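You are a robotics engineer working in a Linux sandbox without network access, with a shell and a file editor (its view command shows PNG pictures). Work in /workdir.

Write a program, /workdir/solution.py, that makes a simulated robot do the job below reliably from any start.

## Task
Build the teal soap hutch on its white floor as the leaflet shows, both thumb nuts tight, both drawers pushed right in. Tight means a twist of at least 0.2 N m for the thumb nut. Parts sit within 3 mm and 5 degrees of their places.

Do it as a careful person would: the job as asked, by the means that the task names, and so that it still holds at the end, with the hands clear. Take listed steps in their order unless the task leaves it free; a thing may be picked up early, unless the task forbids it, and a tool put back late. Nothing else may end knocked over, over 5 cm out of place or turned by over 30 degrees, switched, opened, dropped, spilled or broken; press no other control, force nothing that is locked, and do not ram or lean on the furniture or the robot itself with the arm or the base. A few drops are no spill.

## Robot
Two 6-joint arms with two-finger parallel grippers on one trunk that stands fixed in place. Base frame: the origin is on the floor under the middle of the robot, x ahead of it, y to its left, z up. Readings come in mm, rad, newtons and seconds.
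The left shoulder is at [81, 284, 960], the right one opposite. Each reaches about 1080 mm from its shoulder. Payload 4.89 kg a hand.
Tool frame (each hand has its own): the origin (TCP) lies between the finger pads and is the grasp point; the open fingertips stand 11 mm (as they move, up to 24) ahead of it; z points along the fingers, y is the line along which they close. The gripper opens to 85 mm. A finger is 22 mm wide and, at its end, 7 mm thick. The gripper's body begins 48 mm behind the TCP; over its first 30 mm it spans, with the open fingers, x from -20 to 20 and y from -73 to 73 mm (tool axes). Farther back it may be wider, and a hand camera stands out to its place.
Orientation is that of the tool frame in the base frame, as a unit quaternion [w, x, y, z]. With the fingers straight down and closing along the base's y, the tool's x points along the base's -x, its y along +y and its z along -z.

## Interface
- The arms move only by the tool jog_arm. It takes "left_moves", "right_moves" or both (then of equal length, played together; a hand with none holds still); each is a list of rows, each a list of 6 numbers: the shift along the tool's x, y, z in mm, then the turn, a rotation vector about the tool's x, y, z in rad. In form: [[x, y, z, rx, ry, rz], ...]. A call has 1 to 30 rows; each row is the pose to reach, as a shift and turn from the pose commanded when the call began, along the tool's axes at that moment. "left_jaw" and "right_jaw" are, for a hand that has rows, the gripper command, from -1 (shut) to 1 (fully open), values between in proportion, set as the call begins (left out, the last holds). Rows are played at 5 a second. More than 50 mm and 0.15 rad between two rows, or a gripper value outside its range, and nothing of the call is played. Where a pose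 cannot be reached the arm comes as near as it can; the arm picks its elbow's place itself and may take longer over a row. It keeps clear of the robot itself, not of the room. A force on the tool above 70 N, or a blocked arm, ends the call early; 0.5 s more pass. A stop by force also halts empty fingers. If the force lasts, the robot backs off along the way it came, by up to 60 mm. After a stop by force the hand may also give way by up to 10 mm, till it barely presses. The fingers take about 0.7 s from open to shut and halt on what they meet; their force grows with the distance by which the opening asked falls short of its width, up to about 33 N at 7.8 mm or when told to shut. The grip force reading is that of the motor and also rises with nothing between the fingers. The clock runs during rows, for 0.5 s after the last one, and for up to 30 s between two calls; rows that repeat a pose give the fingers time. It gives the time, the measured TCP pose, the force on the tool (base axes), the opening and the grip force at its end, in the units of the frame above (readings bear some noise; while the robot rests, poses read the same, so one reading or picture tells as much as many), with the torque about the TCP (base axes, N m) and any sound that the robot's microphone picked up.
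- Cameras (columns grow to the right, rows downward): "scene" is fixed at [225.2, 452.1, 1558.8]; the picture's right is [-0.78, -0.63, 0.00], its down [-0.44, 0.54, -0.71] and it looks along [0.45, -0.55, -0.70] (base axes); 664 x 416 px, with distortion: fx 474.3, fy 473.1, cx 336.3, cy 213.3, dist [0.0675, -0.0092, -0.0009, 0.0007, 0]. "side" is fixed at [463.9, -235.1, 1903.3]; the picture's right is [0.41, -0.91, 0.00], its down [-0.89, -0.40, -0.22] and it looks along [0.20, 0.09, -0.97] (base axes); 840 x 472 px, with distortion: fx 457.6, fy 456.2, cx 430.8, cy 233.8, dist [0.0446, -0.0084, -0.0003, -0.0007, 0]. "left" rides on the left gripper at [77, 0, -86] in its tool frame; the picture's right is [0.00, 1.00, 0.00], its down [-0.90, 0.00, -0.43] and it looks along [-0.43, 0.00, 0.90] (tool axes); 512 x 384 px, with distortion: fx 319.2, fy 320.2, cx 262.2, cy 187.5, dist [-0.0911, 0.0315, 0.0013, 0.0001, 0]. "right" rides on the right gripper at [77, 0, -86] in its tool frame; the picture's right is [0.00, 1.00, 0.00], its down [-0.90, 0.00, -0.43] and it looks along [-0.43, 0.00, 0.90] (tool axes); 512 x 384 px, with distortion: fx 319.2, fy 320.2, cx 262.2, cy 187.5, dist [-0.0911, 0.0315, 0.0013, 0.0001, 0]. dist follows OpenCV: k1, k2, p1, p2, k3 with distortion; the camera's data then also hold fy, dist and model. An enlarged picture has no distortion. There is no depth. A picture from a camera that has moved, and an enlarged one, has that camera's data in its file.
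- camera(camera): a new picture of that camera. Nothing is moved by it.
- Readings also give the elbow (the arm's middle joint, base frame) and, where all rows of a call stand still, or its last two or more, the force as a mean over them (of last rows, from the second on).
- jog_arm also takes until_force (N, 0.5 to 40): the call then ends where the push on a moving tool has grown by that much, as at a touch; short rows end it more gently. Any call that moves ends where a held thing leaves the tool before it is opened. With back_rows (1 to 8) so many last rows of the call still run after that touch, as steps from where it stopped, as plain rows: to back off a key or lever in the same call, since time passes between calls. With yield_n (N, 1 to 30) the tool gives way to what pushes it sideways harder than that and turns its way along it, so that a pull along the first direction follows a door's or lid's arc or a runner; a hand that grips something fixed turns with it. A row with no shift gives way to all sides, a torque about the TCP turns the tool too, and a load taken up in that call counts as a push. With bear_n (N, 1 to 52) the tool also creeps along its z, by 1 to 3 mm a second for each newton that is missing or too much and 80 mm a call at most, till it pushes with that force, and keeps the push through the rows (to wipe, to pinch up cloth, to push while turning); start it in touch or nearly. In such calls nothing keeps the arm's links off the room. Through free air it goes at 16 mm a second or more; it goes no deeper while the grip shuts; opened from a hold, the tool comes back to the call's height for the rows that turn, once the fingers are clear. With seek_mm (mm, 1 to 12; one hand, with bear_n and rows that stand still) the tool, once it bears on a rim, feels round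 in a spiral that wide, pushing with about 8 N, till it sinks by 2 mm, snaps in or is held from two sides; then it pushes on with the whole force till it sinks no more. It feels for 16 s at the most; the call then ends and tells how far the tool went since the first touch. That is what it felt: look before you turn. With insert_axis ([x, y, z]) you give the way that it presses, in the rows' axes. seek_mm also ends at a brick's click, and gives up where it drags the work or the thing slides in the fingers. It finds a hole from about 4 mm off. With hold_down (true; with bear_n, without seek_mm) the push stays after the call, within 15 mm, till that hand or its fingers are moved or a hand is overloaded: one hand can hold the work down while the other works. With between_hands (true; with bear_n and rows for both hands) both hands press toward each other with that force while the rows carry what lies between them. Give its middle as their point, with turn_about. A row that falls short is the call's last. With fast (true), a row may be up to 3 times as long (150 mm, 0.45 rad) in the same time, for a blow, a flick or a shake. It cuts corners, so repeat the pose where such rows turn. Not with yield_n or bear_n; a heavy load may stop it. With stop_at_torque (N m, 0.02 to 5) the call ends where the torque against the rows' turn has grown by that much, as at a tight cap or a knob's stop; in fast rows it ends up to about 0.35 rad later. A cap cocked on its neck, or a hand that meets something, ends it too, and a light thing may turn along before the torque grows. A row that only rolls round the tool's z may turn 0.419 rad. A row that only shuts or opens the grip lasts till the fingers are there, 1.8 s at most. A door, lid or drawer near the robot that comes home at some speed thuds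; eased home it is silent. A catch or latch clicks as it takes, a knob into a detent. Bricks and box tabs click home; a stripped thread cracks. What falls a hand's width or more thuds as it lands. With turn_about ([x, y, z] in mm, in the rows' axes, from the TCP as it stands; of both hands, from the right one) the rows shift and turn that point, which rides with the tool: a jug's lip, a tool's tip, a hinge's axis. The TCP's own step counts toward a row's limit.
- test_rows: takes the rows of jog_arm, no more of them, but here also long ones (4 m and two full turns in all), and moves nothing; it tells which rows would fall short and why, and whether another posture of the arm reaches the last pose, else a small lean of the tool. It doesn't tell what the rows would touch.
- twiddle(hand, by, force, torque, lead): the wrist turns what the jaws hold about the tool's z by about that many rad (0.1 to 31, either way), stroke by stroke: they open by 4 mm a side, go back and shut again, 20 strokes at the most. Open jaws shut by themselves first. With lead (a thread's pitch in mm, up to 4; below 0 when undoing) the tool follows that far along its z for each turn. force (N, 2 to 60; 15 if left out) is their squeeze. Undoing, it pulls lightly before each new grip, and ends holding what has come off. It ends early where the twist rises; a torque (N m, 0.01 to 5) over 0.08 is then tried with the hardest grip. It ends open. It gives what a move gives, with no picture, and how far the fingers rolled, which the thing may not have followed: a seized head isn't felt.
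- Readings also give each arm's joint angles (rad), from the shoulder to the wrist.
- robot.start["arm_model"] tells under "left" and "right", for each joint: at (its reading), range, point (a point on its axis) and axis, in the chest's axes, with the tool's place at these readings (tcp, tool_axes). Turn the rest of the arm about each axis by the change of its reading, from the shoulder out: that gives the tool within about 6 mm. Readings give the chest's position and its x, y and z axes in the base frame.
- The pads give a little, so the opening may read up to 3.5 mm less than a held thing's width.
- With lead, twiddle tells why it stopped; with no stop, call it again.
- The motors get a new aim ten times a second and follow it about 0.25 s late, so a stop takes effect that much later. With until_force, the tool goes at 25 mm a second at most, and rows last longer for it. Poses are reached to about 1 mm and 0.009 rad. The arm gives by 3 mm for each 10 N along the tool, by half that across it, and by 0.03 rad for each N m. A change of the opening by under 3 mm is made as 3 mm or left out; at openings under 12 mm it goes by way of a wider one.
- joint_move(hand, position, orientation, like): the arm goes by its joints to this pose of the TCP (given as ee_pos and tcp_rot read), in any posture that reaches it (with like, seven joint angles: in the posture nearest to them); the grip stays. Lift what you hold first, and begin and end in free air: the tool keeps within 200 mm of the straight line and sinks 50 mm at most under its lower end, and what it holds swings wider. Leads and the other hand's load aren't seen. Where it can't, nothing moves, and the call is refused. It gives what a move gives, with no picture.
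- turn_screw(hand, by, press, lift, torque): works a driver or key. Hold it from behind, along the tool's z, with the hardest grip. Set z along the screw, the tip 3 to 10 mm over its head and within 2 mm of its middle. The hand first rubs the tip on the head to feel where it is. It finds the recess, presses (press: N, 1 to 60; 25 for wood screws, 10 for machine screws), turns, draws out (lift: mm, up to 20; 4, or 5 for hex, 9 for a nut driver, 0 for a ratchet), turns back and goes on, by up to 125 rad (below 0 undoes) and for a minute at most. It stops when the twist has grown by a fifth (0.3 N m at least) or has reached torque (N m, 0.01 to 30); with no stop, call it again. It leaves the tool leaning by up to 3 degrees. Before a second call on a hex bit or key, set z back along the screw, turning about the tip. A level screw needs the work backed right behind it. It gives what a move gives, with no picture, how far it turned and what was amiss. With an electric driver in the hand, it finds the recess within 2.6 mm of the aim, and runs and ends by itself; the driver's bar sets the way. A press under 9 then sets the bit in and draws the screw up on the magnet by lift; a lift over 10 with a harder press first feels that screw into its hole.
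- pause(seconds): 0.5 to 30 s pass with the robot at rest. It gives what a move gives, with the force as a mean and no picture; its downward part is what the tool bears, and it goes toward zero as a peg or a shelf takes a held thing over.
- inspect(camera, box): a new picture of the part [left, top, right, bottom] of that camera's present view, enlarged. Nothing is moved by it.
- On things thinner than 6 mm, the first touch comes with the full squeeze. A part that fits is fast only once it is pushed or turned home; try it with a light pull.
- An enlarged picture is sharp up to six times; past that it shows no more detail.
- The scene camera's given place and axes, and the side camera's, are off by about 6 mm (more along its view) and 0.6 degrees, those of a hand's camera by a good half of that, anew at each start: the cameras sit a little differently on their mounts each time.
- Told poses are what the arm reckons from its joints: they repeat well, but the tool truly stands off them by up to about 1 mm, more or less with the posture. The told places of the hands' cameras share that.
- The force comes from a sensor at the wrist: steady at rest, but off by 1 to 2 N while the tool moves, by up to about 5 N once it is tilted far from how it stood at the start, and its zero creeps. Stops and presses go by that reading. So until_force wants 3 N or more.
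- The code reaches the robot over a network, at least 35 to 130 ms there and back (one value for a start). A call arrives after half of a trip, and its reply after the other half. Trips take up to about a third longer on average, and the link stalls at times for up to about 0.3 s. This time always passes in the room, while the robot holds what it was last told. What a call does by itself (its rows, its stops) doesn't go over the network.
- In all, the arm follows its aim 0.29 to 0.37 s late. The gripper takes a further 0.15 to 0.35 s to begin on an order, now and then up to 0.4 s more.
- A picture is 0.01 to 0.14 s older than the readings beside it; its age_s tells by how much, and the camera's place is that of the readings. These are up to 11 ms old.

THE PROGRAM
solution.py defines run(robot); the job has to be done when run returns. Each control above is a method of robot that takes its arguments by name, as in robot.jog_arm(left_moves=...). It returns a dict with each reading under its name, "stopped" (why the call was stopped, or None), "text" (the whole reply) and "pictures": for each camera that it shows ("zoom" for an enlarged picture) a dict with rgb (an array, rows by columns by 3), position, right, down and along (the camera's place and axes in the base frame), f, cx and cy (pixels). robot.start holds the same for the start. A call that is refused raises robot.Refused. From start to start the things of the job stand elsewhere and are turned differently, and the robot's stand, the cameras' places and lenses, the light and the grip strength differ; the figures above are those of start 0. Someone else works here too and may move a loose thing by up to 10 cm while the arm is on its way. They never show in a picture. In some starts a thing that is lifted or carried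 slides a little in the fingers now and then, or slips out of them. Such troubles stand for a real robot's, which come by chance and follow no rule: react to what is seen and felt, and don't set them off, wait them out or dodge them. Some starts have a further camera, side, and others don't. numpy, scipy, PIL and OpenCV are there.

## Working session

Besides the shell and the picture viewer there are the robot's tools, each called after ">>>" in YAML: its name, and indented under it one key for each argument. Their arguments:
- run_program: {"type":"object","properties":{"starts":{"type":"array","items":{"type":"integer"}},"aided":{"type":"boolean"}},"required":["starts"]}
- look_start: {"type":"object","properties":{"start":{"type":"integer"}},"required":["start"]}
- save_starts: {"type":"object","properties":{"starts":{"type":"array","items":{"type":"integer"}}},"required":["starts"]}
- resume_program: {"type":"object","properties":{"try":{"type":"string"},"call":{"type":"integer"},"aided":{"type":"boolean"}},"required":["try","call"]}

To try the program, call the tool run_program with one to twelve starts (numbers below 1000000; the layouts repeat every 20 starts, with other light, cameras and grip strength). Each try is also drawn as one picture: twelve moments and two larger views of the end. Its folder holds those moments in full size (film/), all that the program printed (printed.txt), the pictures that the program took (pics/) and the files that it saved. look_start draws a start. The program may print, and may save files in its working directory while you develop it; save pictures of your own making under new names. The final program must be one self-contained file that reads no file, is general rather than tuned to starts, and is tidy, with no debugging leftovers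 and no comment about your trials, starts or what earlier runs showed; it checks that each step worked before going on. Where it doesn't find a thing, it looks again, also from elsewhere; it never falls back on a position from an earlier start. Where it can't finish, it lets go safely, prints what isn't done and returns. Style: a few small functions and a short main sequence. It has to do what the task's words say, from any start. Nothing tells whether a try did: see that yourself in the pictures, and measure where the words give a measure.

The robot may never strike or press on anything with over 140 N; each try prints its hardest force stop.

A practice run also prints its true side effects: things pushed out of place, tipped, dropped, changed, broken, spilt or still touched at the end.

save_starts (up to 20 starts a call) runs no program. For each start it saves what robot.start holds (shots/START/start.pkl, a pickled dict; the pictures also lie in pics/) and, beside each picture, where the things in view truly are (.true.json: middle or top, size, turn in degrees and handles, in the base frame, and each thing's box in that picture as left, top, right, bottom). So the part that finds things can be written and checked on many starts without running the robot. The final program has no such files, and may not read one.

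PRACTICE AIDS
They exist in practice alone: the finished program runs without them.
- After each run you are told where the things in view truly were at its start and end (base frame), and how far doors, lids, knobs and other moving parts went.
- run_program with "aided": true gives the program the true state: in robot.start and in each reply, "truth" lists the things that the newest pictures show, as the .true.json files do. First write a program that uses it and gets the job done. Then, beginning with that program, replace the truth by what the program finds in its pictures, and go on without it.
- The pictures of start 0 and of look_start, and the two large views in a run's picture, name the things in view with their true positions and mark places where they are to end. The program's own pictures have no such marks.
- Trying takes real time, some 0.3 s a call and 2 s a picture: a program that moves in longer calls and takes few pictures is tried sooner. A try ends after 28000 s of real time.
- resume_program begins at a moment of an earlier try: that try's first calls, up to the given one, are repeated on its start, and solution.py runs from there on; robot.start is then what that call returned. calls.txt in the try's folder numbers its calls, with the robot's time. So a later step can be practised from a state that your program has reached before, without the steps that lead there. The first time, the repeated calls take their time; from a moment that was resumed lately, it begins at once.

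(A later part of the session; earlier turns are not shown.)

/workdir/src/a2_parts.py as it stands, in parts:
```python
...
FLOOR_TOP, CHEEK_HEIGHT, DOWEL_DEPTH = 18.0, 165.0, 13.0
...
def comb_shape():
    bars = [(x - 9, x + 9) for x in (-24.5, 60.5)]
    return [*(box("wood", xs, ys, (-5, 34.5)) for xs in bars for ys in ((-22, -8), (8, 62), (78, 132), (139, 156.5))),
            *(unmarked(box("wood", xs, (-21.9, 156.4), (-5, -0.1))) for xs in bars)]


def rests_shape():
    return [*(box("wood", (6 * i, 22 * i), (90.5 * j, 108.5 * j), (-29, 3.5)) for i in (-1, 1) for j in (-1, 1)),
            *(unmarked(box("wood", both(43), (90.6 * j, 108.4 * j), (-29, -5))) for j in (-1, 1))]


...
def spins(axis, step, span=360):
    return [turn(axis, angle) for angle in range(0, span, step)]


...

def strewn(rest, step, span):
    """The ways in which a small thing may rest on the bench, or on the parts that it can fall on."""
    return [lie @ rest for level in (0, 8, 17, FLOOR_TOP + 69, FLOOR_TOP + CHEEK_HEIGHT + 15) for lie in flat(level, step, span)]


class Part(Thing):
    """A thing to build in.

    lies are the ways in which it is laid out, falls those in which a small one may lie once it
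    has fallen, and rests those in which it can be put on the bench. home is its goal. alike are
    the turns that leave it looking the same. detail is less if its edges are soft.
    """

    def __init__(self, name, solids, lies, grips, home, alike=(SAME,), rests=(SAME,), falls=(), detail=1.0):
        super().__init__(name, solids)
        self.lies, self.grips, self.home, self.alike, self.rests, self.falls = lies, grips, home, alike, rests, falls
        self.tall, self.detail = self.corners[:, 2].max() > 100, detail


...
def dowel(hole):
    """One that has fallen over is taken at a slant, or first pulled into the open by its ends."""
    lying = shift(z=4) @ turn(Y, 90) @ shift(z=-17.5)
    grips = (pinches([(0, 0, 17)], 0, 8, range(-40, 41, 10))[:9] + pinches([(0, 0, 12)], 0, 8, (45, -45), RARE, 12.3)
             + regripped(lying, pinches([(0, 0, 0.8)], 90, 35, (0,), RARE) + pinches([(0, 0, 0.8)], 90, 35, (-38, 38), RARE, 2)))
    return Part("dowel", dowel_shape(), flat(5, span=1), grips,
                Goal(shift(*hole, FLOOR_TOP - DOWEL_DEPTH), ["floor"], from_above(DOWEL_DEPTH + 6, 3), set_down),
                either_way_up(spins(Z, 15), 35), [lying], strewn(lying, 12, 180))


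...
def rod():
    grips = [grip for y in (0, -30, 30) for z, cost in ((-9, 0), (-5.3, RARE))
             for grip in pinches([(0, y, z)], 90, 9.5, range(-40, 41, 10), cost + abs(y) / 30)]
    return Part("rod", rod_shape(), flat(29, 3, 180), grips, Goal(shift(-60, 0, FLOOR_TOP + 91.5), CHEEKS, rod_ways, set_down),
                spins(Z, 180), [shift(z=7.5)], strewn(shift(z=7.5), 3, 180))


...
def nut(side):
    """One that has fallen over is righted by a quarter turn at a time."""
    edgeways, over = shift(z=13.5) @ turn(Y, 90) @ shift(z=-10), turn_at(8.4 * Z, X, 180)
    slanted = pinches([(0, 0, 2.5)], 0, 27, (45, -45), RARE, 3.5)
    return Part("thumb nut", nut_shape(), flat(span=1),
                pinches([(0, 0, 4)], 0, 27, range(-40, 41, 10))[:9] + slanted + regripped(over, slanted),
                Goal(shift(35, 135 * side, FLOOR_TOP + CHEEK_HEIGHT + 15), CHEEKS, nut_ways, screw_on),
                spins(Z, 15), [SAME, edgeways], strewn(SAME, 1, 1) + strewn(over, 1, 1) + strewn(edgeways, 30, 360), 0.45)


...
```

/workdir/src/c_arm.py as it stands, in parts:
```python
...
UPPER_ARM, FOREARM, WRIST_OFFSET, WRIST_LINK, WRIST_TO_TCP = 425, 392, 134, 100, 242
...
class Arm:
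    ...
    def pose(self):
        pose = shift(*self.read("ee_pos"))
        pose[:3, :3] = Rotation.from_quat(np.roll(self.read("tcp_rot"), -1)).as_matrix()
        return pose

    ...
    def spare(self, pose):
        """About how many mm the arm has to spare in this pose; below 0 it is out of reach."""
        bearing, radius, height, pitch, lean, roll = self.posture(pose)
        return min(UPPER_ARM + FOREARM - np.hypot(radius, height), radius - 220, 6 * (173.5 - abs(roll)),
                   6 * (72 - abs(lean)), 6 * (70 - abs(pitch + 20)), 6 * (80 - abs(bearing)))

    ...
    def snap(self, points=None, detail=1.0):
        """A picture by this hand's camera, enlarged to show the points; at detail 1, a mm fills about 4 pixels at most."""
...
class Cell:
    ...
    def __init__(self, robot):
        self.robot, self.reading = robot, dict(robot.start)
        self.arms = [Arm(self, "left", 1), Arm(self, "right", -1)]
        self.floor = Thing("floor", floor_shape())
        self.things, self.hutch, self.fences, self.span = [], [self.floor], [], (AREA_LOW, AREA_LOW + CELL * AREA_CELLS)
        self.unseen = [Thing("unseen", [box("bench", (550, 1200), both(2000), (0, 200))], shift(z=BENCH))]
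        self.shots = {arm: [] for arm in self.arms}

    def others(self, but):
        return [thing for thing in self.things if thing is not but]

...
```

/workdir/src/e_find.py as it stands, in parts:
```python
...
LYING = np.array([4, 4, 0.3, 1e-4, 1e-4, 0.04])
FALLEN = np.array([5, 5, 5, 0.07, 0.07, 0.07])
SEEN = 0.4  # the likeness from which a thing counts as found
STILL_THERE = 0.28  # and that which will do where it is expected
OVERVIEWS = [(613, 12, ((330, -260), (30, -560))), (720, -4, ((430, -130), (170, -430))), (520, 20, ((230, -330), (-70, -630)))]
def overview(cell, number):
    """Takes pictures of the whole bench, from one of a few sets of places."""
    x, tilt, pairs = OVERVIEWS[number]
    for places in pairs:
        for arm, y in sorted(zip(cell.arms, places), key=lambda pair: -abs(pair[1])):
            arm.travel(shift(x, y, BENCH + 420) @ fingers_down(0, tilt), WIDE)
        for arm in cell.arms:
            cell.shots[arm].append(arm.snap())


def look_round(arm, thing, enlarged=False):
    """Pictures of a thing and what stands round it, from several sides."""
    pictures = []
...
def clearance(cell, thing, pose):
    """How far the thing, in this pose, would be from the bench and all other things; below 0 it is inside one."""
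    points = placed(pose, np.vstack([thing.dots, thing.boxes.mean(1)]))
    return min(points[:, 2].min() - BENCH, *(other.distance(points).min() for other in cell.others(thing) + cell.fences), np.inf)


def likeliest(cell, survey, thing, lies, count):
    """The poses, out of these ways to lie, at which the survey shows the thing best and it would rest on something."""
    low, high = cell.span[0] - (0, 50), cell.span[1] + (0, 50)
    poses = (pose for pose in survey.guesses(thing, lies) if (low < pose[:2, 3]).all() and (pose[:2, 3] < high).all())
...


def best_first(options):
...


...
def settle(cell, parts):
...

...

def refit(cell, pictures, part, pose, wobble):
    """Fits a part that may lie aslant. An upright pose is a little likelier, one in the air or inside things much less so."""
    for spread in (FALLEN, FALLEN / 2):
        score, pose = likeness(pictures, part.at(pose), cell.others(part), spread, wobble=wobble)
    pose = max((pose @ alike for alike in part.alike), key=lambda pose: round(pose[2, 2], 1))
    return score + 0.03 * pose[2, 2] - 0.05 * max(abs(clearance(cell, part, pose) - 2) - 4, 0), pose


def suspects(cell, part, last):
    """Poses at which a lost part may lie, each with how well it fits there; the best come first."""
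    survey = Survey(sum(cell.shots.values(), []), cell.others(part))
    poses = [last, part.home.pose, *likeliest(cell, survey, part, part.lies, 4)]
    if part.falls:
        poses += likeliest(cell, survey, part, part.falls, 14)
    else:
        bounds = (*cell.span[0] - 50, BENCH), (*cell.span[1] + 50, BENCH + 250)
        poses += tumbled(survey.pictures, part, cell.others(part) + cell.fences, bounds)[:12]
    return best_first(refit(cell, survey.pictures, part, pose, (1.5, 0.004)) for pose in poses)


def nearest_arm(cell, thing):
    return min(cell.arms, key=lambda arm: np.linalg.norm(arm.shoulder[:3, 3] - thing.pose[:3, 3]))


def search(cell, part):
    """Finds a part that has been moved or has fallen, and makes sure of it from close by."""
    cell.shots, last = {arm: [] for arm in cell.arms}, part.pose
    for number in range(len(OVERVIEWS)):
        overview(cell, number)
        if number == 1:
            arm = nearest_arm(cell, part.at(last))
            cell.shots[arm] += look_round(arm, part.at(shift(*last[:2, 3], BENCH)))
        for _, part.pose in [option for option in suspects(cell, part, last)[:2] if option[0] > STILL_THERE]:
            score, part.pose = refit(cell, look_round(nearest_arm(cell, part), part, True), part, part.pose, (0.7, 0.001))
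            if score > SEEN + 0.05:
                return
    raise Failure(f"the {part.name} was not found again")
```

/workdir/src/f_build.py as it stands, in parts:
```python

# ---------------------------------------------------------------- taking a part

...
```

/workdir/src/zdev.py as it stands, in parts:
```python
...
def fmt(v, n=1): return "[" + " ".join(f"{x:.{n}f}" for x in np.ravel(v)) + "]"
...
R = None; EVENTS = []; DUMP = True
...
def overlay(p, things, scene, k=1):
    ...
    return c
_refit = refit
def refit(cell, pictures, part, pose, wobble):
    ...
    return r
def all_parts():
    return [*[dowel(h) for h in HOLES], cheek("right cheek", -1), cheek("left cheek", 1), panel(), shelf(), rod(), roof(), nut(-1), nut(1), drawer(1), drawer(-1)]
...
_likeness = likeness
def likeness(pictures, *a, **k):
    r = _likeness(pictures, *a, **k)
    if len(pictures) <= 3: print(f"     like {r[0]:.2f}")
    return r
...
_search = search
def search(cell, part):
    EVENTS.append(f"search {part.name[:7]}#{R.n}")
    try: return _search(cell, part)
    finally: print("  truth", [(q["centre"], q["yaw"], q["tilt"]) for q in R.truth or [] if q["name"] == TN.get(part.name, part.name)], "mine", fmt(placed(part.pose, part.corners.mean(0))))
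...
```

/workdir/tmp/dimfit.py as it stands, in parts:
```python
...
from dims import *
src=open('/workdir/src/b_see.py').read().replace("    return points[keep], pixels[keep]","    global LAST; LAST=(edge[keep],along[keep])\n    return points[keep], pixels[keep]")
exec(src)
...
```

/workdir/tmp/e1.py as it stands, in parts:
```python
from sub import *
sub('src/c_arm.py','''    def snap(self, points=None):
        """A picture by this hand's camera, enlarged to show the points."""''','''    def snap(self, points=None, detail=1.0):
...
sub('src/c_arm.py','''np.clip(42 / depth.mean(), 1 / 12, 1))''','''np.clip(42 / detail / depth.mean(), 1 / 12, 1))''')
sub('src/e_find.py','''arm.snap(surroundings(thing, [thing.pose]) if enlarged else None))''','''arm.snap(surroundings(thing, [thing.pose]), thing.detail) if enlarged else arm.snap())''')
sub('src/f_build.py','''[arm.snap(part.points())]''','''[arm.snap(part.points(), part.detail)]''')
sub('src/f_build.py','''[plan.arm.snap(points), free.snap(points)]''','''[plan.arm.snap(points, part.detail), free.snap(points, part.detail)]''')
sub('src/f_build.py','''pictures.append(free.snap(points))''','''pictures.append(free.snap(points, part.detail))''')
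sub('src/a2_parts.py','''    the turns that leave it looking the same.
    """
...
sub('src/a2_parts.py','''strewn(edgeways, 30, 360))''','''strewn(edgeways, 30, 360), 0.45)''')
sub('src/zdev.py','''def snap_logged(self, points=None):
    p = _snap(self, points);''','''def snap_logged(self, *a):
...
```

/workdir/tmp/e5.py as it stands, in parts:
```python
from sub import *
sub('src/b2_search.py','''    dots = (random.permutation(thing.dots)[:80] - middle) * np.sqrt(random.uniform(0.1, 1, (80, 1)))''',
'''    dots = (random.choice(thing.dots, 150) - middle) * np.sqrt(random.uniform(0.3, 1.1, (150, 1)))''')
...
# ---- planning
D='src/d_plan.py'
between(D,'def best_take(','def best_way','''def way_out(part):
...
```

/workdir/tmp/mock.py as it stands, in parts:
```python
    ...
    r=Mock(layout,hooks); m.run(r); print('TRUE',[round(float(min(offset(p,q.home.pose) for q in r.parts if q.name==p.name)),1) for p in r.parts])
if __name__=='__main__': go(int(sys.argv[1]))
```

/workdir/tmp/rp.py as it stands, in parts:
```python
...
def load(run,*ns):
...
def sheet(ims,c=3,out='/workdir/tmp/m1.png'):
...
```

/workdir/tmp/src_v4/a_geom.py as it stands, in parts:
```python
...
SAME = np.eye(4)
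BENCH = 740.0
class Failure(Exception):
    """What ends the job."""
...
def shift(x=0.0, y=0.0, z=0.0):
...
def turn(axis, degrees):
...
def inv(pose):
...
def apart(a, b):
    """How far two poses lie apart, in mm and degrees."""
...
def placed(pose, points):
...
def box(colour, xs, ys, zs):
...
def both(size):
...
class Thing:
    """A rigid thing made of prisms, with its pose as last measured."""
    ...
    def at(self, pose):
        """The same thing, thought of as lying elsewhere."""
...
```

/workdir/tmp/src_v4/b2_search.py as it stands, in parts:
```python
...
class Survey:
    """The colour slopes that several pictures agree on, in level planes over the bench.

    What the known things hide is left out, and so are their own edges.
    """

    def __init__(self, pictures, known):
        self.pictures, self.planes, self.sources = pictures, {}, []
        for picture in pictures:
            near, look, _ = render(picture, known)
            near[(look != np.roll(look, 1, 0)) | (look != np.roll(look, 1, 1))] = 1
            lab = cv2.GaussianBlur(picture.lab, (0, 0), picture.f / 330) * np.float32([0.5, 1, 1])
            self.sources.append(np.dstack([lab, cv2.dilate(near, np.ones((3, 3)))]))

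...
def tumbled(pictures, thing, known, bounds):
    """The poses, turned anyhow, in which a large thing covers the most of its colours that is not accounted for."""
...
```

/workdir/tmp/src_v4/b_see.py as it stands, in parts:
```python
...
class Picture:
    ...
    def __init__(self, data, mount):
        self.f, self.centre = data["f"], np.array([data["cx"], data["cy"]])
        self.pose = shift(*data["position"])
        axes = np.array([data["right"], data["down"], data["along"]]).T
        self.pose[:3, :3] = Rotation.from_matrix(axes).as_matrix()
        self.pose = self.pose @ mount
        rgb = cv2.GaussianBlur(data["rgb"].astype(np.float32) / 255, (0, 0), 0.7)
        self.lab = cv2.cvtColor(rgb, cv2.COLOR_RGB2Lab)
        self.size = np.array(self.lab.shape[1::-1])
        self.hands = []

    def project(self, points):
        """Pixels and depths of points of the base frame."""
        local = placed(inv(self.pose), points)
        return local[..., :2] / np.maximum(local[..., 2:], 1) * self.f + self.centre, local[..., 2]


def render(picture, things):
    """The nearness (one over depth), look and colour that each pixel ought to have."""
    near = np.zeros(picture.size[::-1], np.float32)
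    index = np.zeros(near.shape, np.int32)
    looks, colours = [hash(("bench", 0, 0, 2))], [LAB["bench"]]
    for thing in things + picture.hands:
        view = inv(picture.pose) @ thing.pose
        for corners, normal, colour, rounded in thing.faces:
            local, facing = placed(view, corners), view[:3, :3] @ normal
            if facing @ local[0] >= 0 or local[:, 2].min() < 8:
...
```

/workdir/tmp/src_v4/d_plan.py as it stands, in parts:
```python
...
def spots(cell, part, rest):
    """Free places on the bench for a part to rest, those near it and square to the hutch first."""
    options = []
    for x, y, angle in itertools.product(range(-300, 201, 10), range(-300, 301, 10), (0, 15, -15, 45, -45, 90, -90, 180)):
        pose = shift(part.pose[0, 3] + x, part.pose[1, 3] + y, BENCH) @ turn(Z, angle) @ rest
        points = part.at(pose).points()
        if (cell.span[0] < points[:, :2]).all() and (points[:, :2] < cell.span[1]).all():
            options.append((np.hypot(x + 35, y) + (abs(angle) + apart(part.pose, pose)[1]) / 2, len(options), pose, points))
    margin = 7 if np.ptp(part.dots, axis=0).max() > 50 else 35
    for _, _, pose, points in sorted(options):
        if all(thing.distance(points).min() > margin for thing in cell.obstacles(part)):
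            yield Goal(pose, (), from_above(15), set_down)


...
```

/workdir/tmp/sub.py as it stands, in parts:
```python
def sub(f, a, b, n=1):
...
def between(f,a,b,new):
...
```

```bash
cd /workdir; cat tmp/rp.py; ls runs/025_start60/snap* | tr '\n' ' ' | sed 's/runs.025_start60.snap//g'; echo; ls runs/025_start63/snap* | tr '\n' ' ' | sed 's/runs.025_start63.snap//g'; ls runs/025_start60/pics | head -5; cat tmp/t2.py
```

```text
from lib import *
import os
def make(name,k):
    return {'floor':lambda:Thing('floor',floor_shape()),'dowel strip':lambda:Thing(name,strip_shape()),'comb':lambda:Thing(name,comb_shape()),'rests':lambda:Thing(name,rests_shape()),'dowel':lambda:dowel((0,0)),'right cheek':lambda:cheek(name,-1),'left cheek':lambda:cheek(name,1),'back panel':panel,'shelf':shelf,'rod':rod,'roof':roof,'thumb nut':lambda:nut(1),'drawer':lambda:drawer(1)}[name]()
def load(run,*ns):
    pics=[]
    for n in ns:
        d=pickle.load(open(f'/workdir/runs/{run}/snap{n:04d}.pkl','rb')); rgb=cv2.imdecode(d['png'],1); P=d['pose']
        p=Picture(dict(f=d['f'],cx=d['centre'][0],cy=d['centre'][1],position=P[:3,3],right=P[:3,0],down=P[:3,1],along=P[:3,2],rgb=rgb),SAME)
        p.rgb=rgb; p.hands=[gripper(round(o)).at(P) for o,P in d['hands']]; p.tools=d['hands']; pics.append(p)
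    things,hutch=[],[]
    for k,(name,P,h) in enumerate(d['things']):
        if name=='jig': continue
        t=make(name,k); t.pose=P; things.append(t)
        if h: hutch.append(t)
    return pics,things,hutch
def overlay(p, things, scene):
    im = p.rgb[:, :, ::-1].copy(); r = render(p, things + [t for t in scene if t not in things])
    for t in things:
        pts, px, ac, st, ap = outline(p, t, r)
        if not len(pts): continue
        o, w = nearest_peaks(contrast(p, px, ac, st, 4), np.zeros(len(px)), 0.8)
        for q, ww in zip(px, w):
            u, v = np.round(q).astype(int); im[v, u] = (0, 255, 0) if ww > 0.2 else (0, 0, 255)
    return np.ascontiguousarray(im[::-1, ::-1])
def wire(p,im,t,col=(255,255,0)):
    for a,b,_,_ in t.edges:
        px,d=p.project(placed(t.pose,[a,b]))
        if d.min()>20: px=(p.size-1-px); cv2.line(im,tuple(np.round(px[0]*8).astype(int)),tuple(np.round(px[1]*8).astype(int)),col,1,cv2.LINE_AA,3)
def sheet(ims,c=3,out='/workdir/tmp/m1.png'):
    ims=list(ims)
    while len(ims)%c: ims.append(ims[0]*0)
    cv2.imwrite(out,np.vstack([np.hstack(ims[i:i+c]) for i in range(0,len(ims),c)]))
DEG=np.array([1,1,1,57.3,57.3,57.3])
0003.pkl 0004.pkl 0007.pkl 0008.pkl 0011.pkl 0013.pkl 0015.pkl 0017.pkl 0020.pkl 0022.pkl 0024.pkl 0026.pkl 0028.pkl 0037.pkl 0038.pkl 0041.pkl 0042.pkl 0045.pkl 0047.pkl 0049.pkl 0051.pkl 0053.pkl 0055.pkl 0057.pkl 0059.pkl 0062.pkl 0063.pkl 0066.pkl 0067.pkl 0070.pkl 0072.pkl 0074.pkl 0076.pkl 0078.pkl 0080.pkl 0082.pkl 0084.pkl 0086.pkl 0088.pkl 0090.pkl 0092.pkl 0095.pkl 0096.pkl 0099.pkl 0100.pkl 0103.pkl 0105.pkl 0107.pkl 0109.pkl 0111.pkl 0113.pkl 0115.pkl 0117.pkl 
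0003.pkl 0004.pkl 0007.pkl 0008.pkl 0011.pkl 0013.pkl 0015.pkl 0017.pkl 0020.pkl 0022.pkl 0024.pkl 0026.pkl 0028.pkl 0037.pkl 0038.pkl 0041.pkl 0042.pkl 0045.pkl 0047.pkl 0049.pkl 0051.pkl 0053.pkl 0055.pkl 0057.pkl 0059.pkl 0062.pkl 0063.pkl 0066.pkl 0067.pkl 0070.pkl 0072.pkl 0074.pkl 0076.pkl 0078.pkl 0080.pkl 0082.pkl 0084.pkl 0087.pkl 0089.pkl 0091.pkl 0093.pkl 0096.pkl 0097.pkl 0100.pkl 0101.pkl 0104.pkl 0106.pkl 0108.pkl 0110.pkl 000_left.json
000_left.png
000_right.json
000_right.png
000_scene.json
from rp import *
def cellof(run,*ns):
    pics,things,h=load(run,*ns); F=things[0].pose
    if not any(t.name=='rests' for t in things): things.append(Thing('rests',rests_shape(),F@shift(-5,215,29)@turn(Z,90)))
    if not any(t.name=='comb' for t in things): things.append(Thing('comb',comb_shape(),F@shift(-20,279.5,5)))
    c=type('C',(Cell,),{'__init__':lambda s:None})(); c.things=things; c.floor=things[0]; c.shots={0:pics}; c.fences=[Thing("leaflet", [box("white", (200, 400), both(1400), (0, 280))], F)]
    settle(c,[t for t in things if isinstance(t,Part)]); return c
def show(c,part,last):
    t0=time.time()
    print(part.name,part.pose[:3,3],*[f'\n   {s:.2f} {placed(p,part.corners.mean(0))} {p[:3,2]}' for s,p in suspects(c,part,last)[:5]],round(time.time()-t0))
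c=cellof('021_start25',89,90,93,94); part=max([t for t in c.things if t.name=='dowel'],key=lambda t:t.pose[2,3]); show(c,part,part.pose)
for n in ('thumb nut','rod','drawer','back panel'):
    part=[t for t in c.things if t.name==n][0]; show(c,part,shift(0,100,100)@part.pose)
c=cellof('022_start38',156,157,160,161); part=[t for t in c.things if t.name=='left cheek'][0]; show(c,part,part.pose)
```

```bash
cd /workdir/tmp; cat lib.py; cat > v1.py <<'EOF'
from rp import *
def crop(run,n,pt,h=40,k=4):
    p=load(run,n)[0][0]; px,d=p.project(np.array([pt],float)); u,v=np.round(px[0]).astype(int)
    im=cv2.copyMakeBorder(p.rgb[:,:,::-1],200,200,200,200,0); u=np.clip(u,-100,612); v=np.clip(v,-100,484)
    im=cv2.resize(im[v+200-h:v+200+h,u+200-h:u+200+h][::-1,::-1],(256,256),interpolation=cv2.INTER_CUBIC); cv2.putText(im,f'{n}',(4,14),0,.5,(0,255,255),1); return im
ims=[crop('025_start60',n,(655,170,767)) for n in (3,7,37,41,62,66,95,99,70,72,74,76)]+[crop('025_start63',n,(795,17,775)) for n in (3,7,37,41,62,66,96,100,70,72,74,76)]
sheet(ims,6)
EOF
python v1.py
```

```text
import glob,pickle,time,json,sys
for f in sorted(glob.glob('/workdir/src/[a-y]_*.py')+glob.glob('/workdir/src/[a-y][0-9]_*.py'),key=lambda f:f.replace('_','0')): exec(compile(open(f).read(),f,'exec'))
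np.set_printoptions(precision=1,suppress=True,linewidth=170)
def layout(s):
    T={}
    for f in glob.glob(f'/workdir/shots/{s}/**/*.true.json',recursive=True):
        for t in json.load(open(f))['things']: T[(t['name'],tuple(t['centre']))]=t
    return list(T.values())
FL={}
for ss,f in (((0,1,4,9,13),(850,-130)),((2,3,6,8,10,11,15),(850,-80)),((5,7,14,19),(850,-280)),((12,),(900,-180)),((16,17),(900,-80)),((18,),(900,-130))):
    for s in ss: FL[s]=f
```

View /workdir/tmp/m1.png

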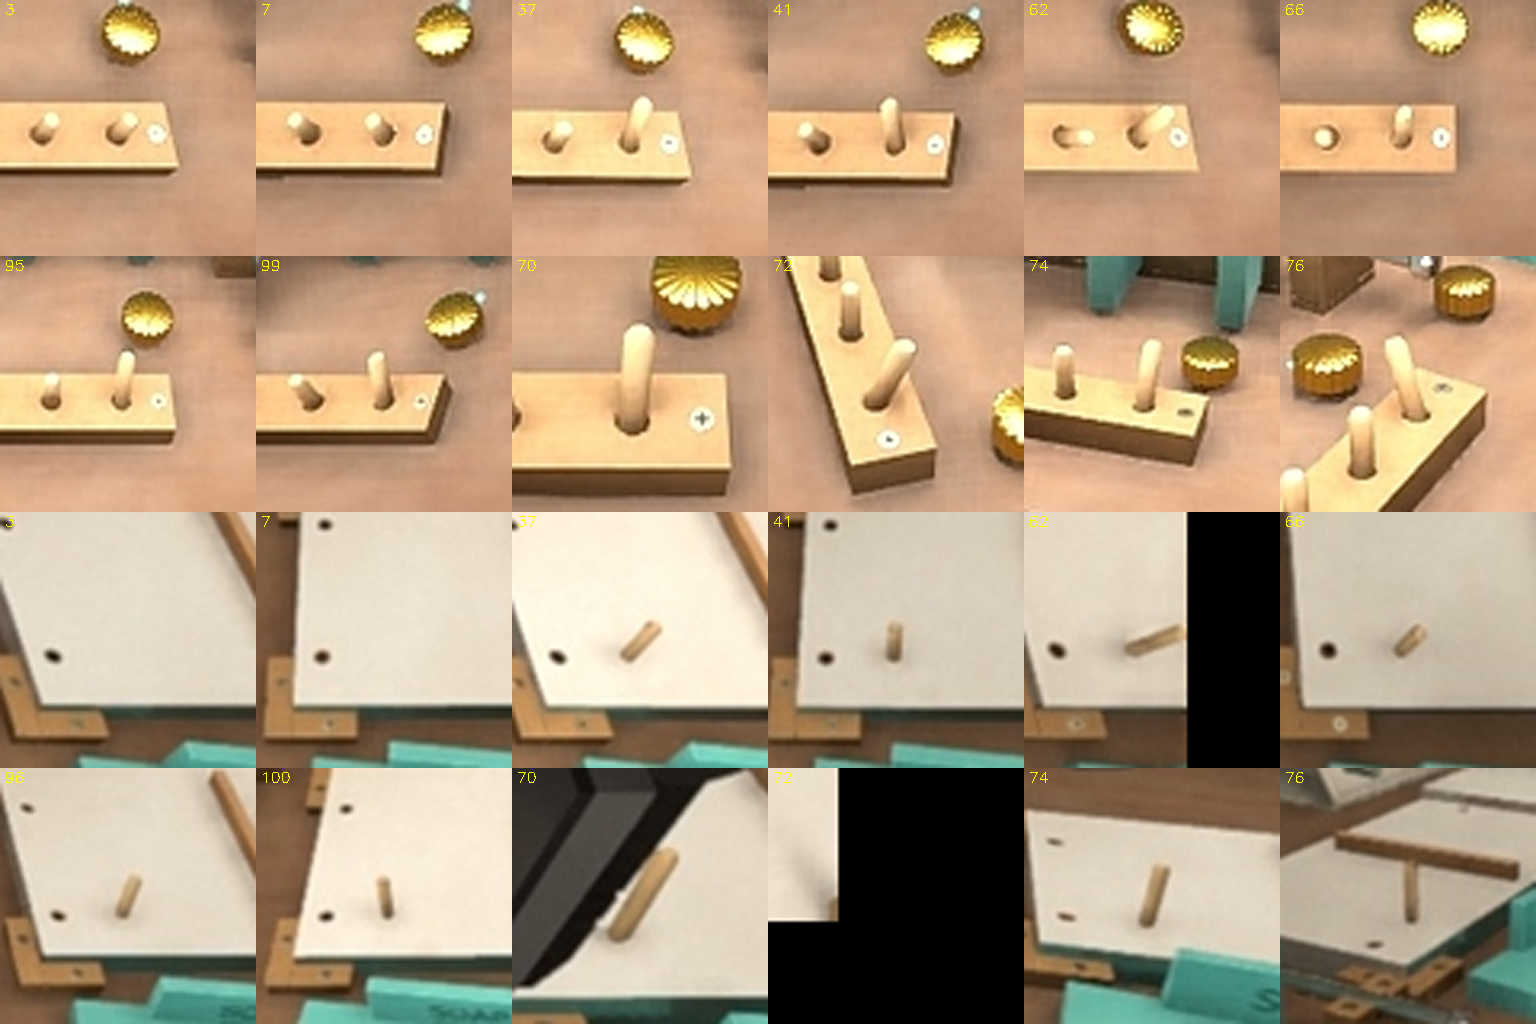

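```bash
cd /workdir/tmp; ls ../runs/021_start25/snap* | tr '\n' ' ' | sed 's/...runs.021_start25.snap//g' | cut -c1-400; echo; cat > v2.py <<'EOF'
from rp import *
def change(picture, earlier):
    size=tuple(picture.size)
    rays=np.dstack([*(np.indices(size[::-1])[::-1]-picture.centre[:,None,None])/picture.f,np.ones(size[::-1])])@picture.pose[:3,:3].T
    spots=picture.pose[:3,3]+rays*((BENCH+10-picture.pose[2,3])/np.minimum(rays[...,2:],-0.1))
    old=cv2.remap(earlier.lab,earlier.project(spots)[0].astype(np.float32),None,cv2.INTER_LINEAR,borderMode=cv2.BORDER_REPLICATE)
    new,old=(np.dstack([60*np.log(l[...,0]+16),100*l[...,1:]/(l[...,:1]+16)]).astype(np.float32) for l in (picture.lab,old))
    drift=cv2.medianBlur(np.uint8((2*(new-old)+128).clip(0,255)),41)/2-64
    new=new-drift; k=np.ones((3,3))
    d=np.maximum(np.maximum(new-cv2.dilate(old,k),cv2.erode(old,k)-new),0)
    return np.linalg.norm(d,axis=2)
if __name__=='__main__':
    ims=[]
    for run,pairs in (('025_start60',((3,37),(7,41))),('025_start63',((3,37),(7,41),(4,38))),('025_start72',((3,108),))):
        for a,b in pairs:
            A,B=load(run,a,b)[0]; c=change(B,A); print(apart(A.pose,B.pose),np.percentile(c,[50,90,99,99.9]))
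            ims.append(np.uint8(np.dstack([c*20]*3).clip(0,255)[::-1,::-1]*0.8+0.2*B.rgb[::-1,::-1,::-1]))
    sheet(ims,3)
EOF
ls ../runs/025_start72/snap01[01]*; python v2.py
```

```text
0003.pkl 0004.pkl 0007.pkl 0008.pkl 0011.pkl 0013.pkl 0015.pkl 0017.pkl 0020.pkl 0022.pkl 0024.pkl 0026.pkl 0028.pkl 0035.pkl 0036.pkl 0038.pkl 0039.pkl 0046.pkl 0047.pkl 0051.pkl 0058.pkl 0059.pkl 0064.pkl 0065.pkl 0067.pkl 0068.pkl 0075.pkl 0076.pkl 0080.pkl 0089.pkl 0090.pkl 0093.pkl 0094.pkl 0098.pkl 0099.pkl 0102.pkl 0103.pkl 0107.pkl 0108.pkl 0111.pkl 0112.pkl 0116.pkl 0117.pkl 0120.pkl 0121

../runs/025_start72/snap0100.pkl
../runs/025_start72/snap0108.pkl
../runs/025_start72/snap0109.pkl
../runs/025_start72/snap0112.pkl
../runs/025_start72/snap0113.pkl
../runs/025_start72/snap0116.pkl
../runs/025_start72/snap0118.pkl
(np.float64(1.9955105030257447), np.float64(0.6654425716309346)) [ 0.7  3.3 20.6 44.7]
(np.float64(3.2520666315881708), np.float64(0.3262974082749626)) [ 0.7  5.1 29.8 51.8]
(np.float64(2.4606436857979617), np.float64(0.14909174661879362)) [ 0.6  2.3 10.6 21.5]
(np.float64(3.032414652451956), np.float64(0.3903841647334168)) [ 0.7  2.6 12.9 30. ]
(np.float64(9.151382610829739), np.float64(0.7021163522514821)) [ 0.9  7.3 38.1 57.8]
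(np.float64(3.5838889266537897), np.float64(0.25074064757951453)) [ 0.9  3.2 12.4 63.3]
```

View /workdir/tmp/m1.png

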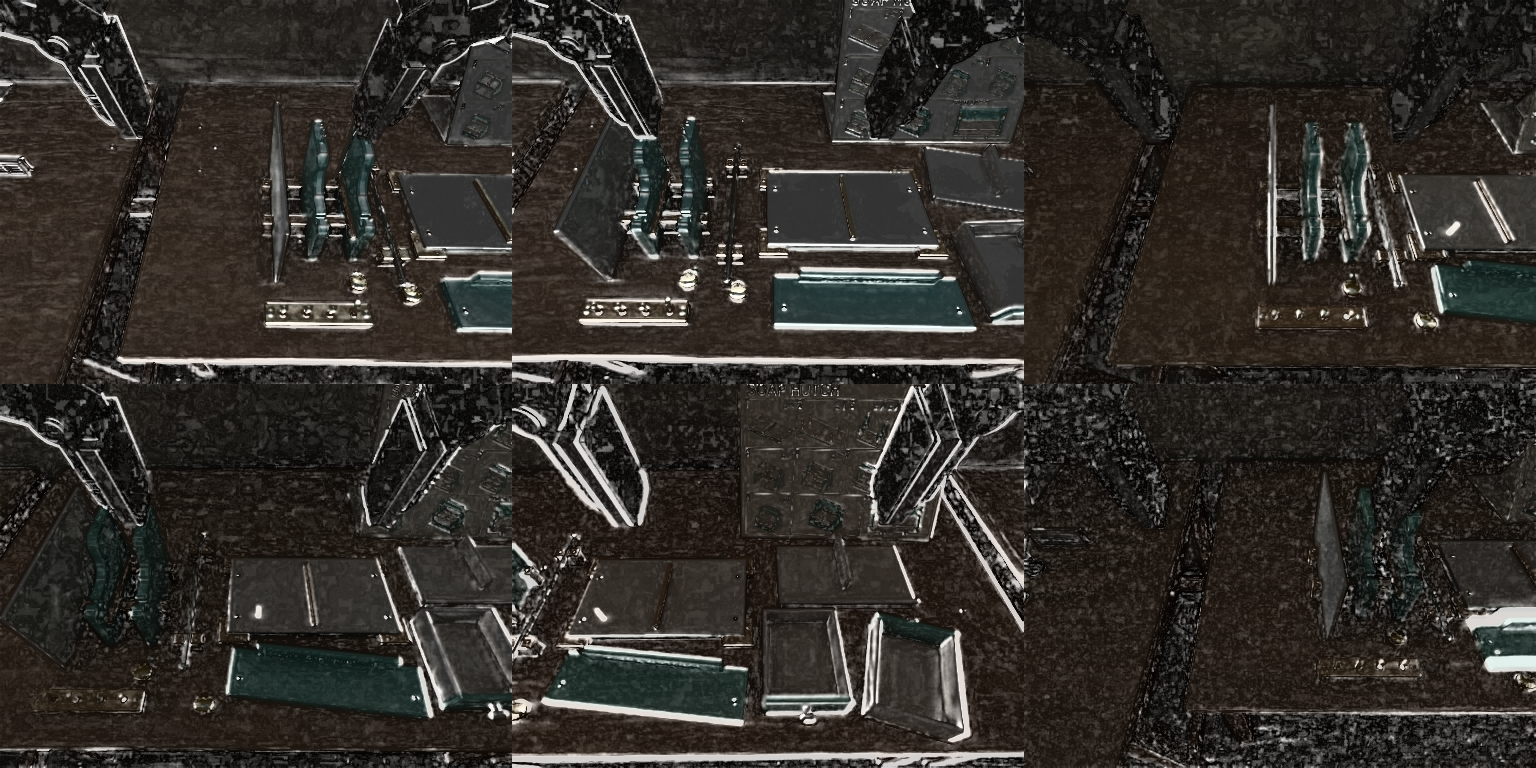

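```bash
cd /workdir/tmp; cat > v3.py <<'EOF'
from v2 import *
def remount(A,B):
    k=int(np.argmin([apart(P,B.pose)[0] for o,P in B.tools])); A.pose=A.tools[k][1]@inv(B.tools[k][1])@B.pose
if __name__=='__main__':
    ims=[]
    for run,pairs in (('025_start60',((3,37),(7,41))),('025_start63',((3,37),(7,41))),('025_start72',((3,108),)),('021_start25',((7,93),))):
        for a,b in pairs:
            A,B=load(run,a,b)[0]; remount(A,B); c=change(B,A); print(apart(A.pose,B.pose),np.percentile(c,[50,90,99,99.9]))
            ims.append(np.uint8(np.dstack([c*20]*3).clip(0,255)[::-1,::-1]*0.8+0.2*B.rgb[::-1,::-1,::-1]))
    sheet(ims,3)
EOF
python v3.py
```

```text
(np.float64(1.4808825507875285), np.float64(0.5022991289196235)) [ 0.4  1.7  4.8 16.7]
(np.float64(0.929223011939449), np.float64(0.16155023270674604)) [0.3 1.3 4.7 8.4]
(np.float64(1.2688577540449626), np.float64(1.0963548111059294e-15)) [0.4 1.6 4.2 8.3]
(np.float64(2.159214839356647), np.float64(0.5298859510083471)) [ 0.5  1.8  6.  20.3]
(np.float64(1.870603190753512), np.float64(0.25585484132854563)) [ 0.8  2.8 10.1 63.2]
(np.float64(0.6823638117732886), np.float64(0.2558759291452938)) [ 0.6  2.9 18.1 52.9]
```

View /workdir/tmp/m1.png

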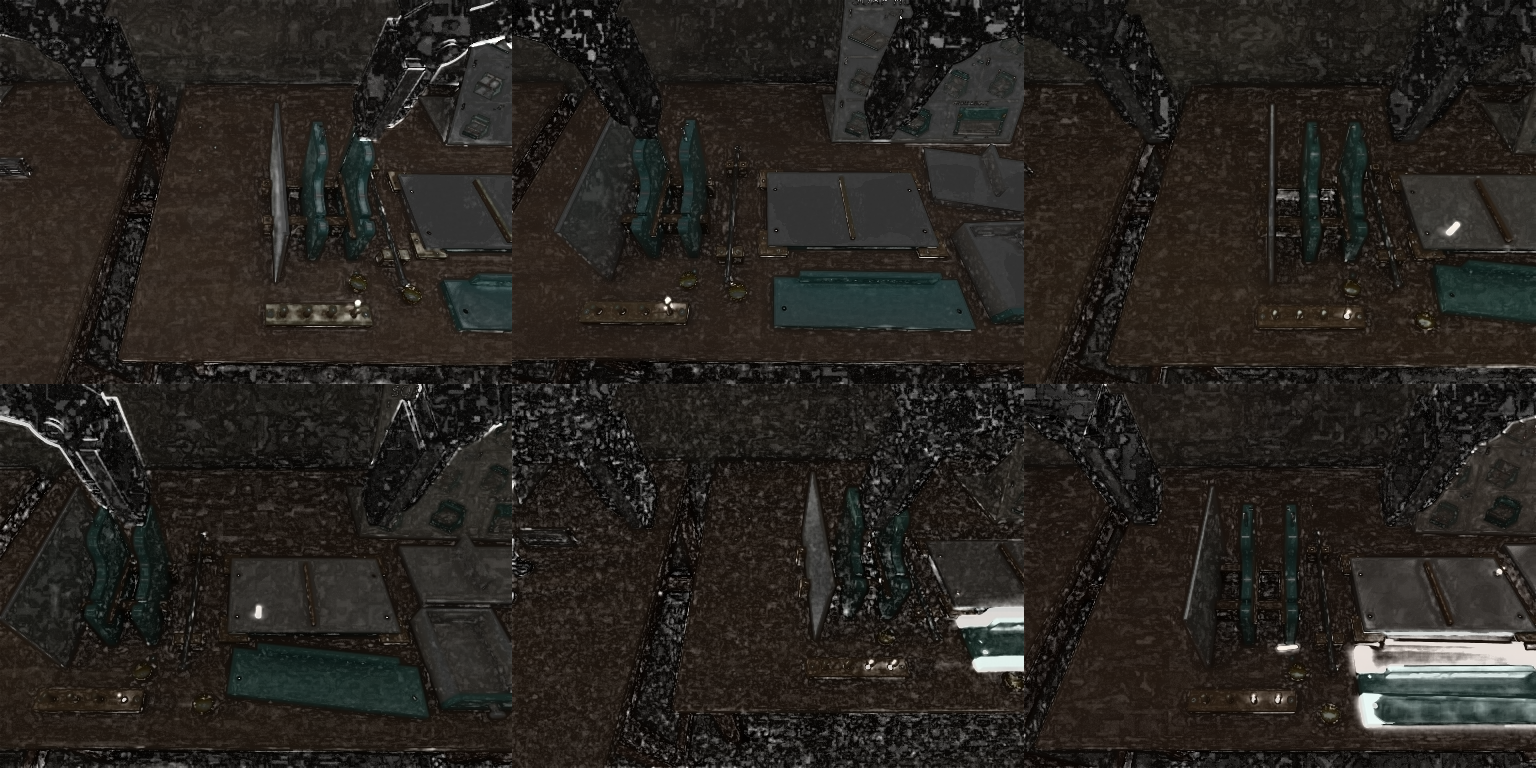

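```bash
cd /workdir/tmp; cat > e2.py <<'EOF'
from sub import *
# --- change maps
sub('src/b_see.py','''        self.hands = []
''','''        self.hands, self.fresh = [], np.ones(self.lab.shape[:2], bool)
''')
sub('src/b_see.py','''        return local[..., :2] / np.maximum(local[..., 2:], 1) * self.f + self.centre, local[..., 2]
''','''        return local[..., :2] / np.maximum(local[..., 2:], 1) * self.f + self.centre, local[..., 2]

    def compare(self, earlier):
        """Marks as fresh only the pixels near those that differ from an earlier picture from the same place."""
        pixels = np.dstack(np.indices(self.fresh.shape)[::-1])
        points = placed(self.pose, 600 * np.insert((pixels - self.centre) / self.f, 2, 1, axis=2))
        old = cv2.remap(earlier.lab, np.float32(earlier.project(points)[0]), None, cv2.INTER_LINEAR, borderMode=cv2.BORDER_REPLICATE)
        new, old = (np.dstack([60 * np.log(lab[..., 0] + 16), 100 * lab[..., 1:] / (lab[..., :1] + 16)]) for lab in (self.lab, old))
        new, square = new - np.median(new - old, axis=(0, 1)), np.ones((3, 3))
        change = np.linalg.norm(new - new.clip(cv2.erode(old, square), cv2.dilate(old, square)), axis=2)
        self.fresh = cv2.dilate(np.uint8(cv2.blur(change, (3, 3)) > 5), square) > 0
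''')
sub('src/b_see.py','''def likeness(''','''def fresh_share(pictures, thing):
    """The share of a thing's points at which the pictures have changed."""
    fresh = []
    for picture in pictures:
        pixels = np.round(picture.project(thing.points())[0]).astype(int)
        u, v = pixels[((pixels >= 0) & (pixels < picture.size)).all(1)].T
        fresh += list(picture.fresh[v, u])
    return sum(fresh) / (len(fresh) + 1)


def likeness(''')
sub('src/b2_search.py','''    What the known things hide is left out, and so are their own edges.''','''    What the known things hide is left out, and so are their own edges and what has not changed.''')
sub('src/b2_search.py','''            lab = cv2.GaussianBlur(''','''            near[cv2.dilate(np.uint8(picture.fresh), np.ones((13, 13))) == 0] = 1
            lab = cv2.GaussianBlur(''')
sub('src/c_arm.py','''        self.shots = {arm: [] for arm in self.arms}
''','''        self.shots, self.first_shots = {arm: [] for arm in self.arms}, {}
''')
sub('src/e_find.py','''        for arm in cell.arms:
            cell.shots[arm].append(arm.snap())
''','''        for arm in cell.arms:
            picture = arm.snap()
            cell.shots[arm].append(picture)
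            if cell.first_shots.setdefault((arm, places), picture) is not picture:
                picture.compare(cell.first_shots[arm, places])
''')
# --- falls
between('src/a2_parts.py','def strewn(','class Part(','''def spun(rest, step, span):
    return [spin @ rest for spin in spins(Z, step, span)]


''')
sub('src/a2_parts.py','''[lying], strewn(lying, 12, 180))''','''[lying], [SAME, *spun(lying, 15, 180)])''')
sub('src/a2_parts.py','''strewn(shift(z=7.5), 3, 180))''','''spun(shift(z=7.5), 3, 180))''')
sub('src/a2_parts.py','''strewn(SAME, 1, 1) + strewn(over, 1, 1) + strewn(edgeways, 30, 360), 0.45)''','''[SAME, over, *spun(edgeways, 30, 360)], 0.45)''')
sub('src/a2_parts.py','''        self.tall, self.detail = self.corners[:, 2].max() > 100, detail''','''        self.size, self.tall, self.detail = np.ptp(self.dots, axis=0).max(), self.corners[:, 2].max() > 100, detail''')
sub('src/d_plan.py','''7 if np.ptp(part.dots, axis=0).max() > 50 else 35''','''7 if part.size > 50 else 35''')
sub('src/e_find.py','''FALLEN = np.array([5, 5, 5, 0.07, 0.07, 0.07])
''','''LEVELS = (0, 8, 17, FLOOR_TOP + 69, FLOOR_TOP + CHEEK_HEIGHT + 15)  # of the bench and of the parts that things can fall on
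''')
between('src/e_find.py','def refit(','# ---------------------------------------------------------------- taking' if 0 else 'def nearest_arm(','''def refit(cell, pictures, part, pose, wobble):
    """Fits a part that may lie aslant. An upright pose is a little likelier, one in the air or inside things much less so."""
    spread = np.repeat([5, max(0.07, 8 / part.size)], 3)
    for scale in (1, 0.4):
        score, pose = likeness(pictures, part.at(pose), cell.others(part), spread * scale, wobble=wobble)
    pose = max((pose @ alike for alike in part.alike), key=lambda pose: round(pose[2, 2], 1))
    return score + 0.03 * pose[2, 2] - 0.05 * max(abs(clearance(cell, part, pose) - 2) - 4, 0), pose


def suspects(cell, part, hunches):
    """Poses at which a lost part may lie, each with how well it fits there; the best come first."""
    survey = Survey(sum(cell.shots.values(), []), cell.others(part))
    poses = likeliest(cell, survey, part, part.lies, 3)
    if part.falls:
        poses += likeliest(cell, survey, part, [shift(z=BENCH + level) @ fall for level in LEVELS for fall in part.falls], 10)
    else:
        bounds = (*cell.span[0] - 50, BENCH), (*cell.span[1] + 50, BENCH + 250)
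        poses += tumbled(survey.pictures, part, cell.others(part) + cell.fences, bounds)[:12]
    options = [refit(cell, survey.pictures, part, pose, (1.5, 0.004)) for pose in hunches + poses]
    return best_first((score * (1 if k < len(hunches) else 0.4 + 0.6 * fresh_share(survey.pictures, part.at(pose))), pose)
                      for k, (score, pose) in enumerate(options))


def close_look(cell, part):
    """Measures a suspect from close by; a small part is tried in each way that it can lie. Gives how well it fits."""
    pictures, middle = look_round(nearest_arm(cell, part), part, True), part.corners.mean(0)
    poses = [shift(*placed(part.pose, middle) - placed(fall, middle)) @ fall for fall in part.falls if part.size < 50]
    score, part.pose = best_first(refit(cell, pictures, part, pose, (0.7, 0.001)) for pose in [part.pose, *poses])[0]
    return score


''')
between('src/e_find.py','def search(',None,'''def search(cell, part, origin):
    """Finds a part that has been moved or has fallen since it lay at origin."""
    cell.shots, last = {arm: [] for arm in cell.arms}, part.pose
    for number in range(len(OVERVIEWS)):
        overview(cell, number)
        if number == 1:
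            cell.shots[nearest_arm(cell, part.at(last))] += look_round(nearest_arm(cell, part.at(last)), part.at(shift(*last[:2, 3], BENCH)))
        for score, part.pose in suspects(cell, part, [origin, last, part.home.pose])[:2]:
            if score > STILL_THERE and close_look(cell, part) > SEEN + 0.05:
                return
    raise Failure(f"the {part.name} was not found again")
''')
sub('src/f_build.py','search(cell, part)','search(cell, part, origin)')
sub('src/zdev.py','''def search(cell, part):''','''def search(cell, part, *a):''')
sub('src/zdev.py','''_search(cell, part)''','''_search(cell, part, *a)''')
between('src/zdev.py','_refit = refit','def all_parts','''_look_round = look_round; LOOKS = []
def look_round(*a):
    LOOKS[:] = _look_round(*a); return list(LOOKS)
_close_look = close_look
def close_look(cell, part):
    r = _close_look(cell, part)
    print(f"  close look#{R.n} {r:.2f}", fmt(placed(part.pose, part.corners.mean(0))), fmt(part.pose[:3, 2], 2)); cv2.imwrite(f"fit{R.n:04d}.jpg", np.hstack([overlay(p, [part], cell.others(part)) for p in LOOKS]), [1, 92])
    return r
''')
# --- keep the wrist off the trunk
sub('src/c_arm.py','''        return min(UPPER_ARM + FOREARM - np.hypot(radius, height), radius - 220, 6 * (173.5 - abs(roll)),
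                   6 * (72 - abs(lean)), 6 * (70 - abs(pitch + 20)), 6 * (80 - abs(bearing)))''','''        return min(UPPER_ARM + FOREARM - np.hypot(radius, height), radius - 220, placed(pose, -WRIST_TO_TCP * Z)[0] - 200,
                   6 * (173.5 - abs(roll)), 6 * (72 - abs(lean)), 6 * (70 - abs(pitch + 20)), 6 * (80 - abs(bearing)))''')
EOF
python e2.py; cat > t3.py <<'EOF'
from v3 import *
def cellof(run,ns,refs=(3,4,7,8)):
    pics,things,h=load(run,*ns); F=things[0].pose
    if not any(t.name=='rests' for t in things): things.append(Thing('rests',rests_shape(),F@shift(-5,215,29)@turn(Z,90)))
    if not any(t.name=='comb' for t in things): things.append(Thing('comb',comb_shape(),F@shift(-20,279.5,5)))
    for A,B in zip(load(run,*refs)[0],pics): remount(A,B); B.compare(A)
    c=type('C',(Cell,),{'__init__':lambda s:None})(); c.things=things; c.floor=things[0]; c.shots={0:pics}; c.fences=[Thing("leaflet", [box("white", (200, 400), both(1400), (0, 280))], F)]
    settle(c,[t for t in things if isinstance(t,Part)]); return c
def show(c,part,hunches,truth):
    t0=time.time(); S=suspects(c,part,hunches)
    print(part.name,'truth',truth,*[f'\n   {s:.2f} {placed(p,part.corners.mean(0))} {p[:3,2]}' for s,p in S[:4]],round(time.time()-t0)); return S
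def close(c,run,ns,part):
    import lib
    pics=load(run,*ns)[0]; lib.look_round=lambda *a:pics; lib.nearest_arm=lambda *a:None; t0=time.time()
    s=close_look(c,part); print(f'  close {s:.2f}',placed(part.pose,part.corners.mean(0)),np.round(part.pose[:3,2],2).tolist(),round(time.time()-t0)); return [overlay(p,[part],c.others(part)) for p in pics]
def lost(c,name): return max([t for t in c.things if t.name==name and (name=='dowel' or t.pose[1,3]>-100)],key=lambda t:t.pose[2,3])
if __name__=='__main__':
    ims=[]
    for run,ns,name,origin,truth,cl in [('025_start60',(37,38,41,42),'dowel',(651,172,745),(655,170,767),(70,72,74,76)),('025_start63',(37,38,41,42),'dowel',(651,221,745),(795,17,775),(70,74,76)),
        ('025_start72',(108,109,112,113),'dowel',(700,193,745),(700,193,762),(124,126,128,130)),('021_start25',(89,90,93,94),'dowel',(650,57,745),'?',None),('025_start67',(442,443,446,447),'thumb nut',(709,13,740),(690,-21,748,180),(450,452,454,456))][int(sys.argv[1]):int(sys.argv[2])]:
        c=cellof(run,ns); part=lost(c,name); S=show(c,part,[shift(*origin),part.pose],truth); part.pose=S[0][1]
        ims+=[np.uint8(p.rgb[::-1,::-1,::-1]*(0.3+0.7*p.fresh[::-1,::-1,None])) for p in c.shots[0][::2]]
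        if cl: ims+=close(c,run,cl,part)[-1:]
        else: ims.append(ims[0]*0)
    sheet(ims,3,f'/workdir/tmp/m{1+int(sys.argv[1])//3}.png')
EOF
ls ../runs/025_start72/snap01[123]* ../runs/025_start67/snap04[45]* | sed 's/.*snap//' | tr '\n' ' '; export OMP_NUM_THREADS=1; (python t3.py 0 3 > o1.txt 2>&1 &  python t3.py 3 5 > o2.txt 2>&1; wait); cat o1.txt o2.txt
```

```text
0442.pkl 0443.pkl 0446.pkl 0447.pkl 0450.pkl 0452.pkl 0454.pkl 0456.pkl 0458.pkl 0112.pkl 0113.pkl 0116.pkl 0118.pkl 0120.pkl 0122.pkl 0124.pkl 0126.pkl 0128.pkl 0130.pkl 0133.pkl dowel truth (655, 170, 767) 
   0.37 [649.1 172.4 760.9] [-0.1 -0.   1. ] 
   0.30 [645.2 264.7 763.6] [-0.9  0.3  0. ] 
   0.24 [760.8  21.6 756.9] [-0.8 -0.6  0.1] 
   0.24 [758.2  31.2 757.5] [-1.   0.2  0.1] 26
  close 0.54 [646.1 161.6 758.1] [0.54, 0.84, 0.07] 24
dowel truth (795, 17, 775) 
   0.75 [794.5  15.8 773.7] [-0. -0.  1.] 
   0.33 [803.4   5.4 759.8] [-0.7  0.8  0. ] 
   0.26 [802.6  25.4 760.1] [-0.7 -0.7  0.2] 
   0.24 [646.8 211.2 761.7] [-0.2 -0.3  0.9] 24
  close 0.82 [793.3  15.8 774.8] [-0.05, 0.01, 1.0] 19
dowel truth (700, 193, 762) 
   0.58 [ 939.8 -317.   761.3] [ 0. -0.  1.] 
   0.53 [792.4 -48.5 759.9] [ 0.9 -0.2  0.3] 
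   0.52 [789.8 -47.8 765.6] [1.  0.1 0.2] 
   0.36 [700.4 193.2 762.4] [0. 0. 1.] 25
  close 0.00 [ 939.8 -317.   761.3] [1.0, 0.0, 0.0] 9
dowel truth ? 
   0.80 [738.8   3.7 745.7] [-0.1  1.   0.1] 
   0.77 [733.4  11.1 755.4] [-0.4 -0.2  0.9] 
   0.39 [ 738.9 -197.6  760.9] [0.2 0.1 1. ] 
   0.36 [ 737.7 -227.6  761.8] [ 0.3 -0.   1. ] 28
thumb nut truth (690, -21, 748, 180) 
   0.66 [689.  -20.1 744.9] [0.1 0.  1. ] 
   0.66 [689.  -20.1 744.9] [0.1 0.  1. ] 
   0.64 [689.1 -20.3 751.4] [-0.4 -0.9  0.2] 
   0.53 [688.7 -19.  749.6] [ 0.7 -0.7  0.1] 28
  close 0.78 [690.5 -19.2 748.5] [-0.0, 0.01, -1.0] 18
```

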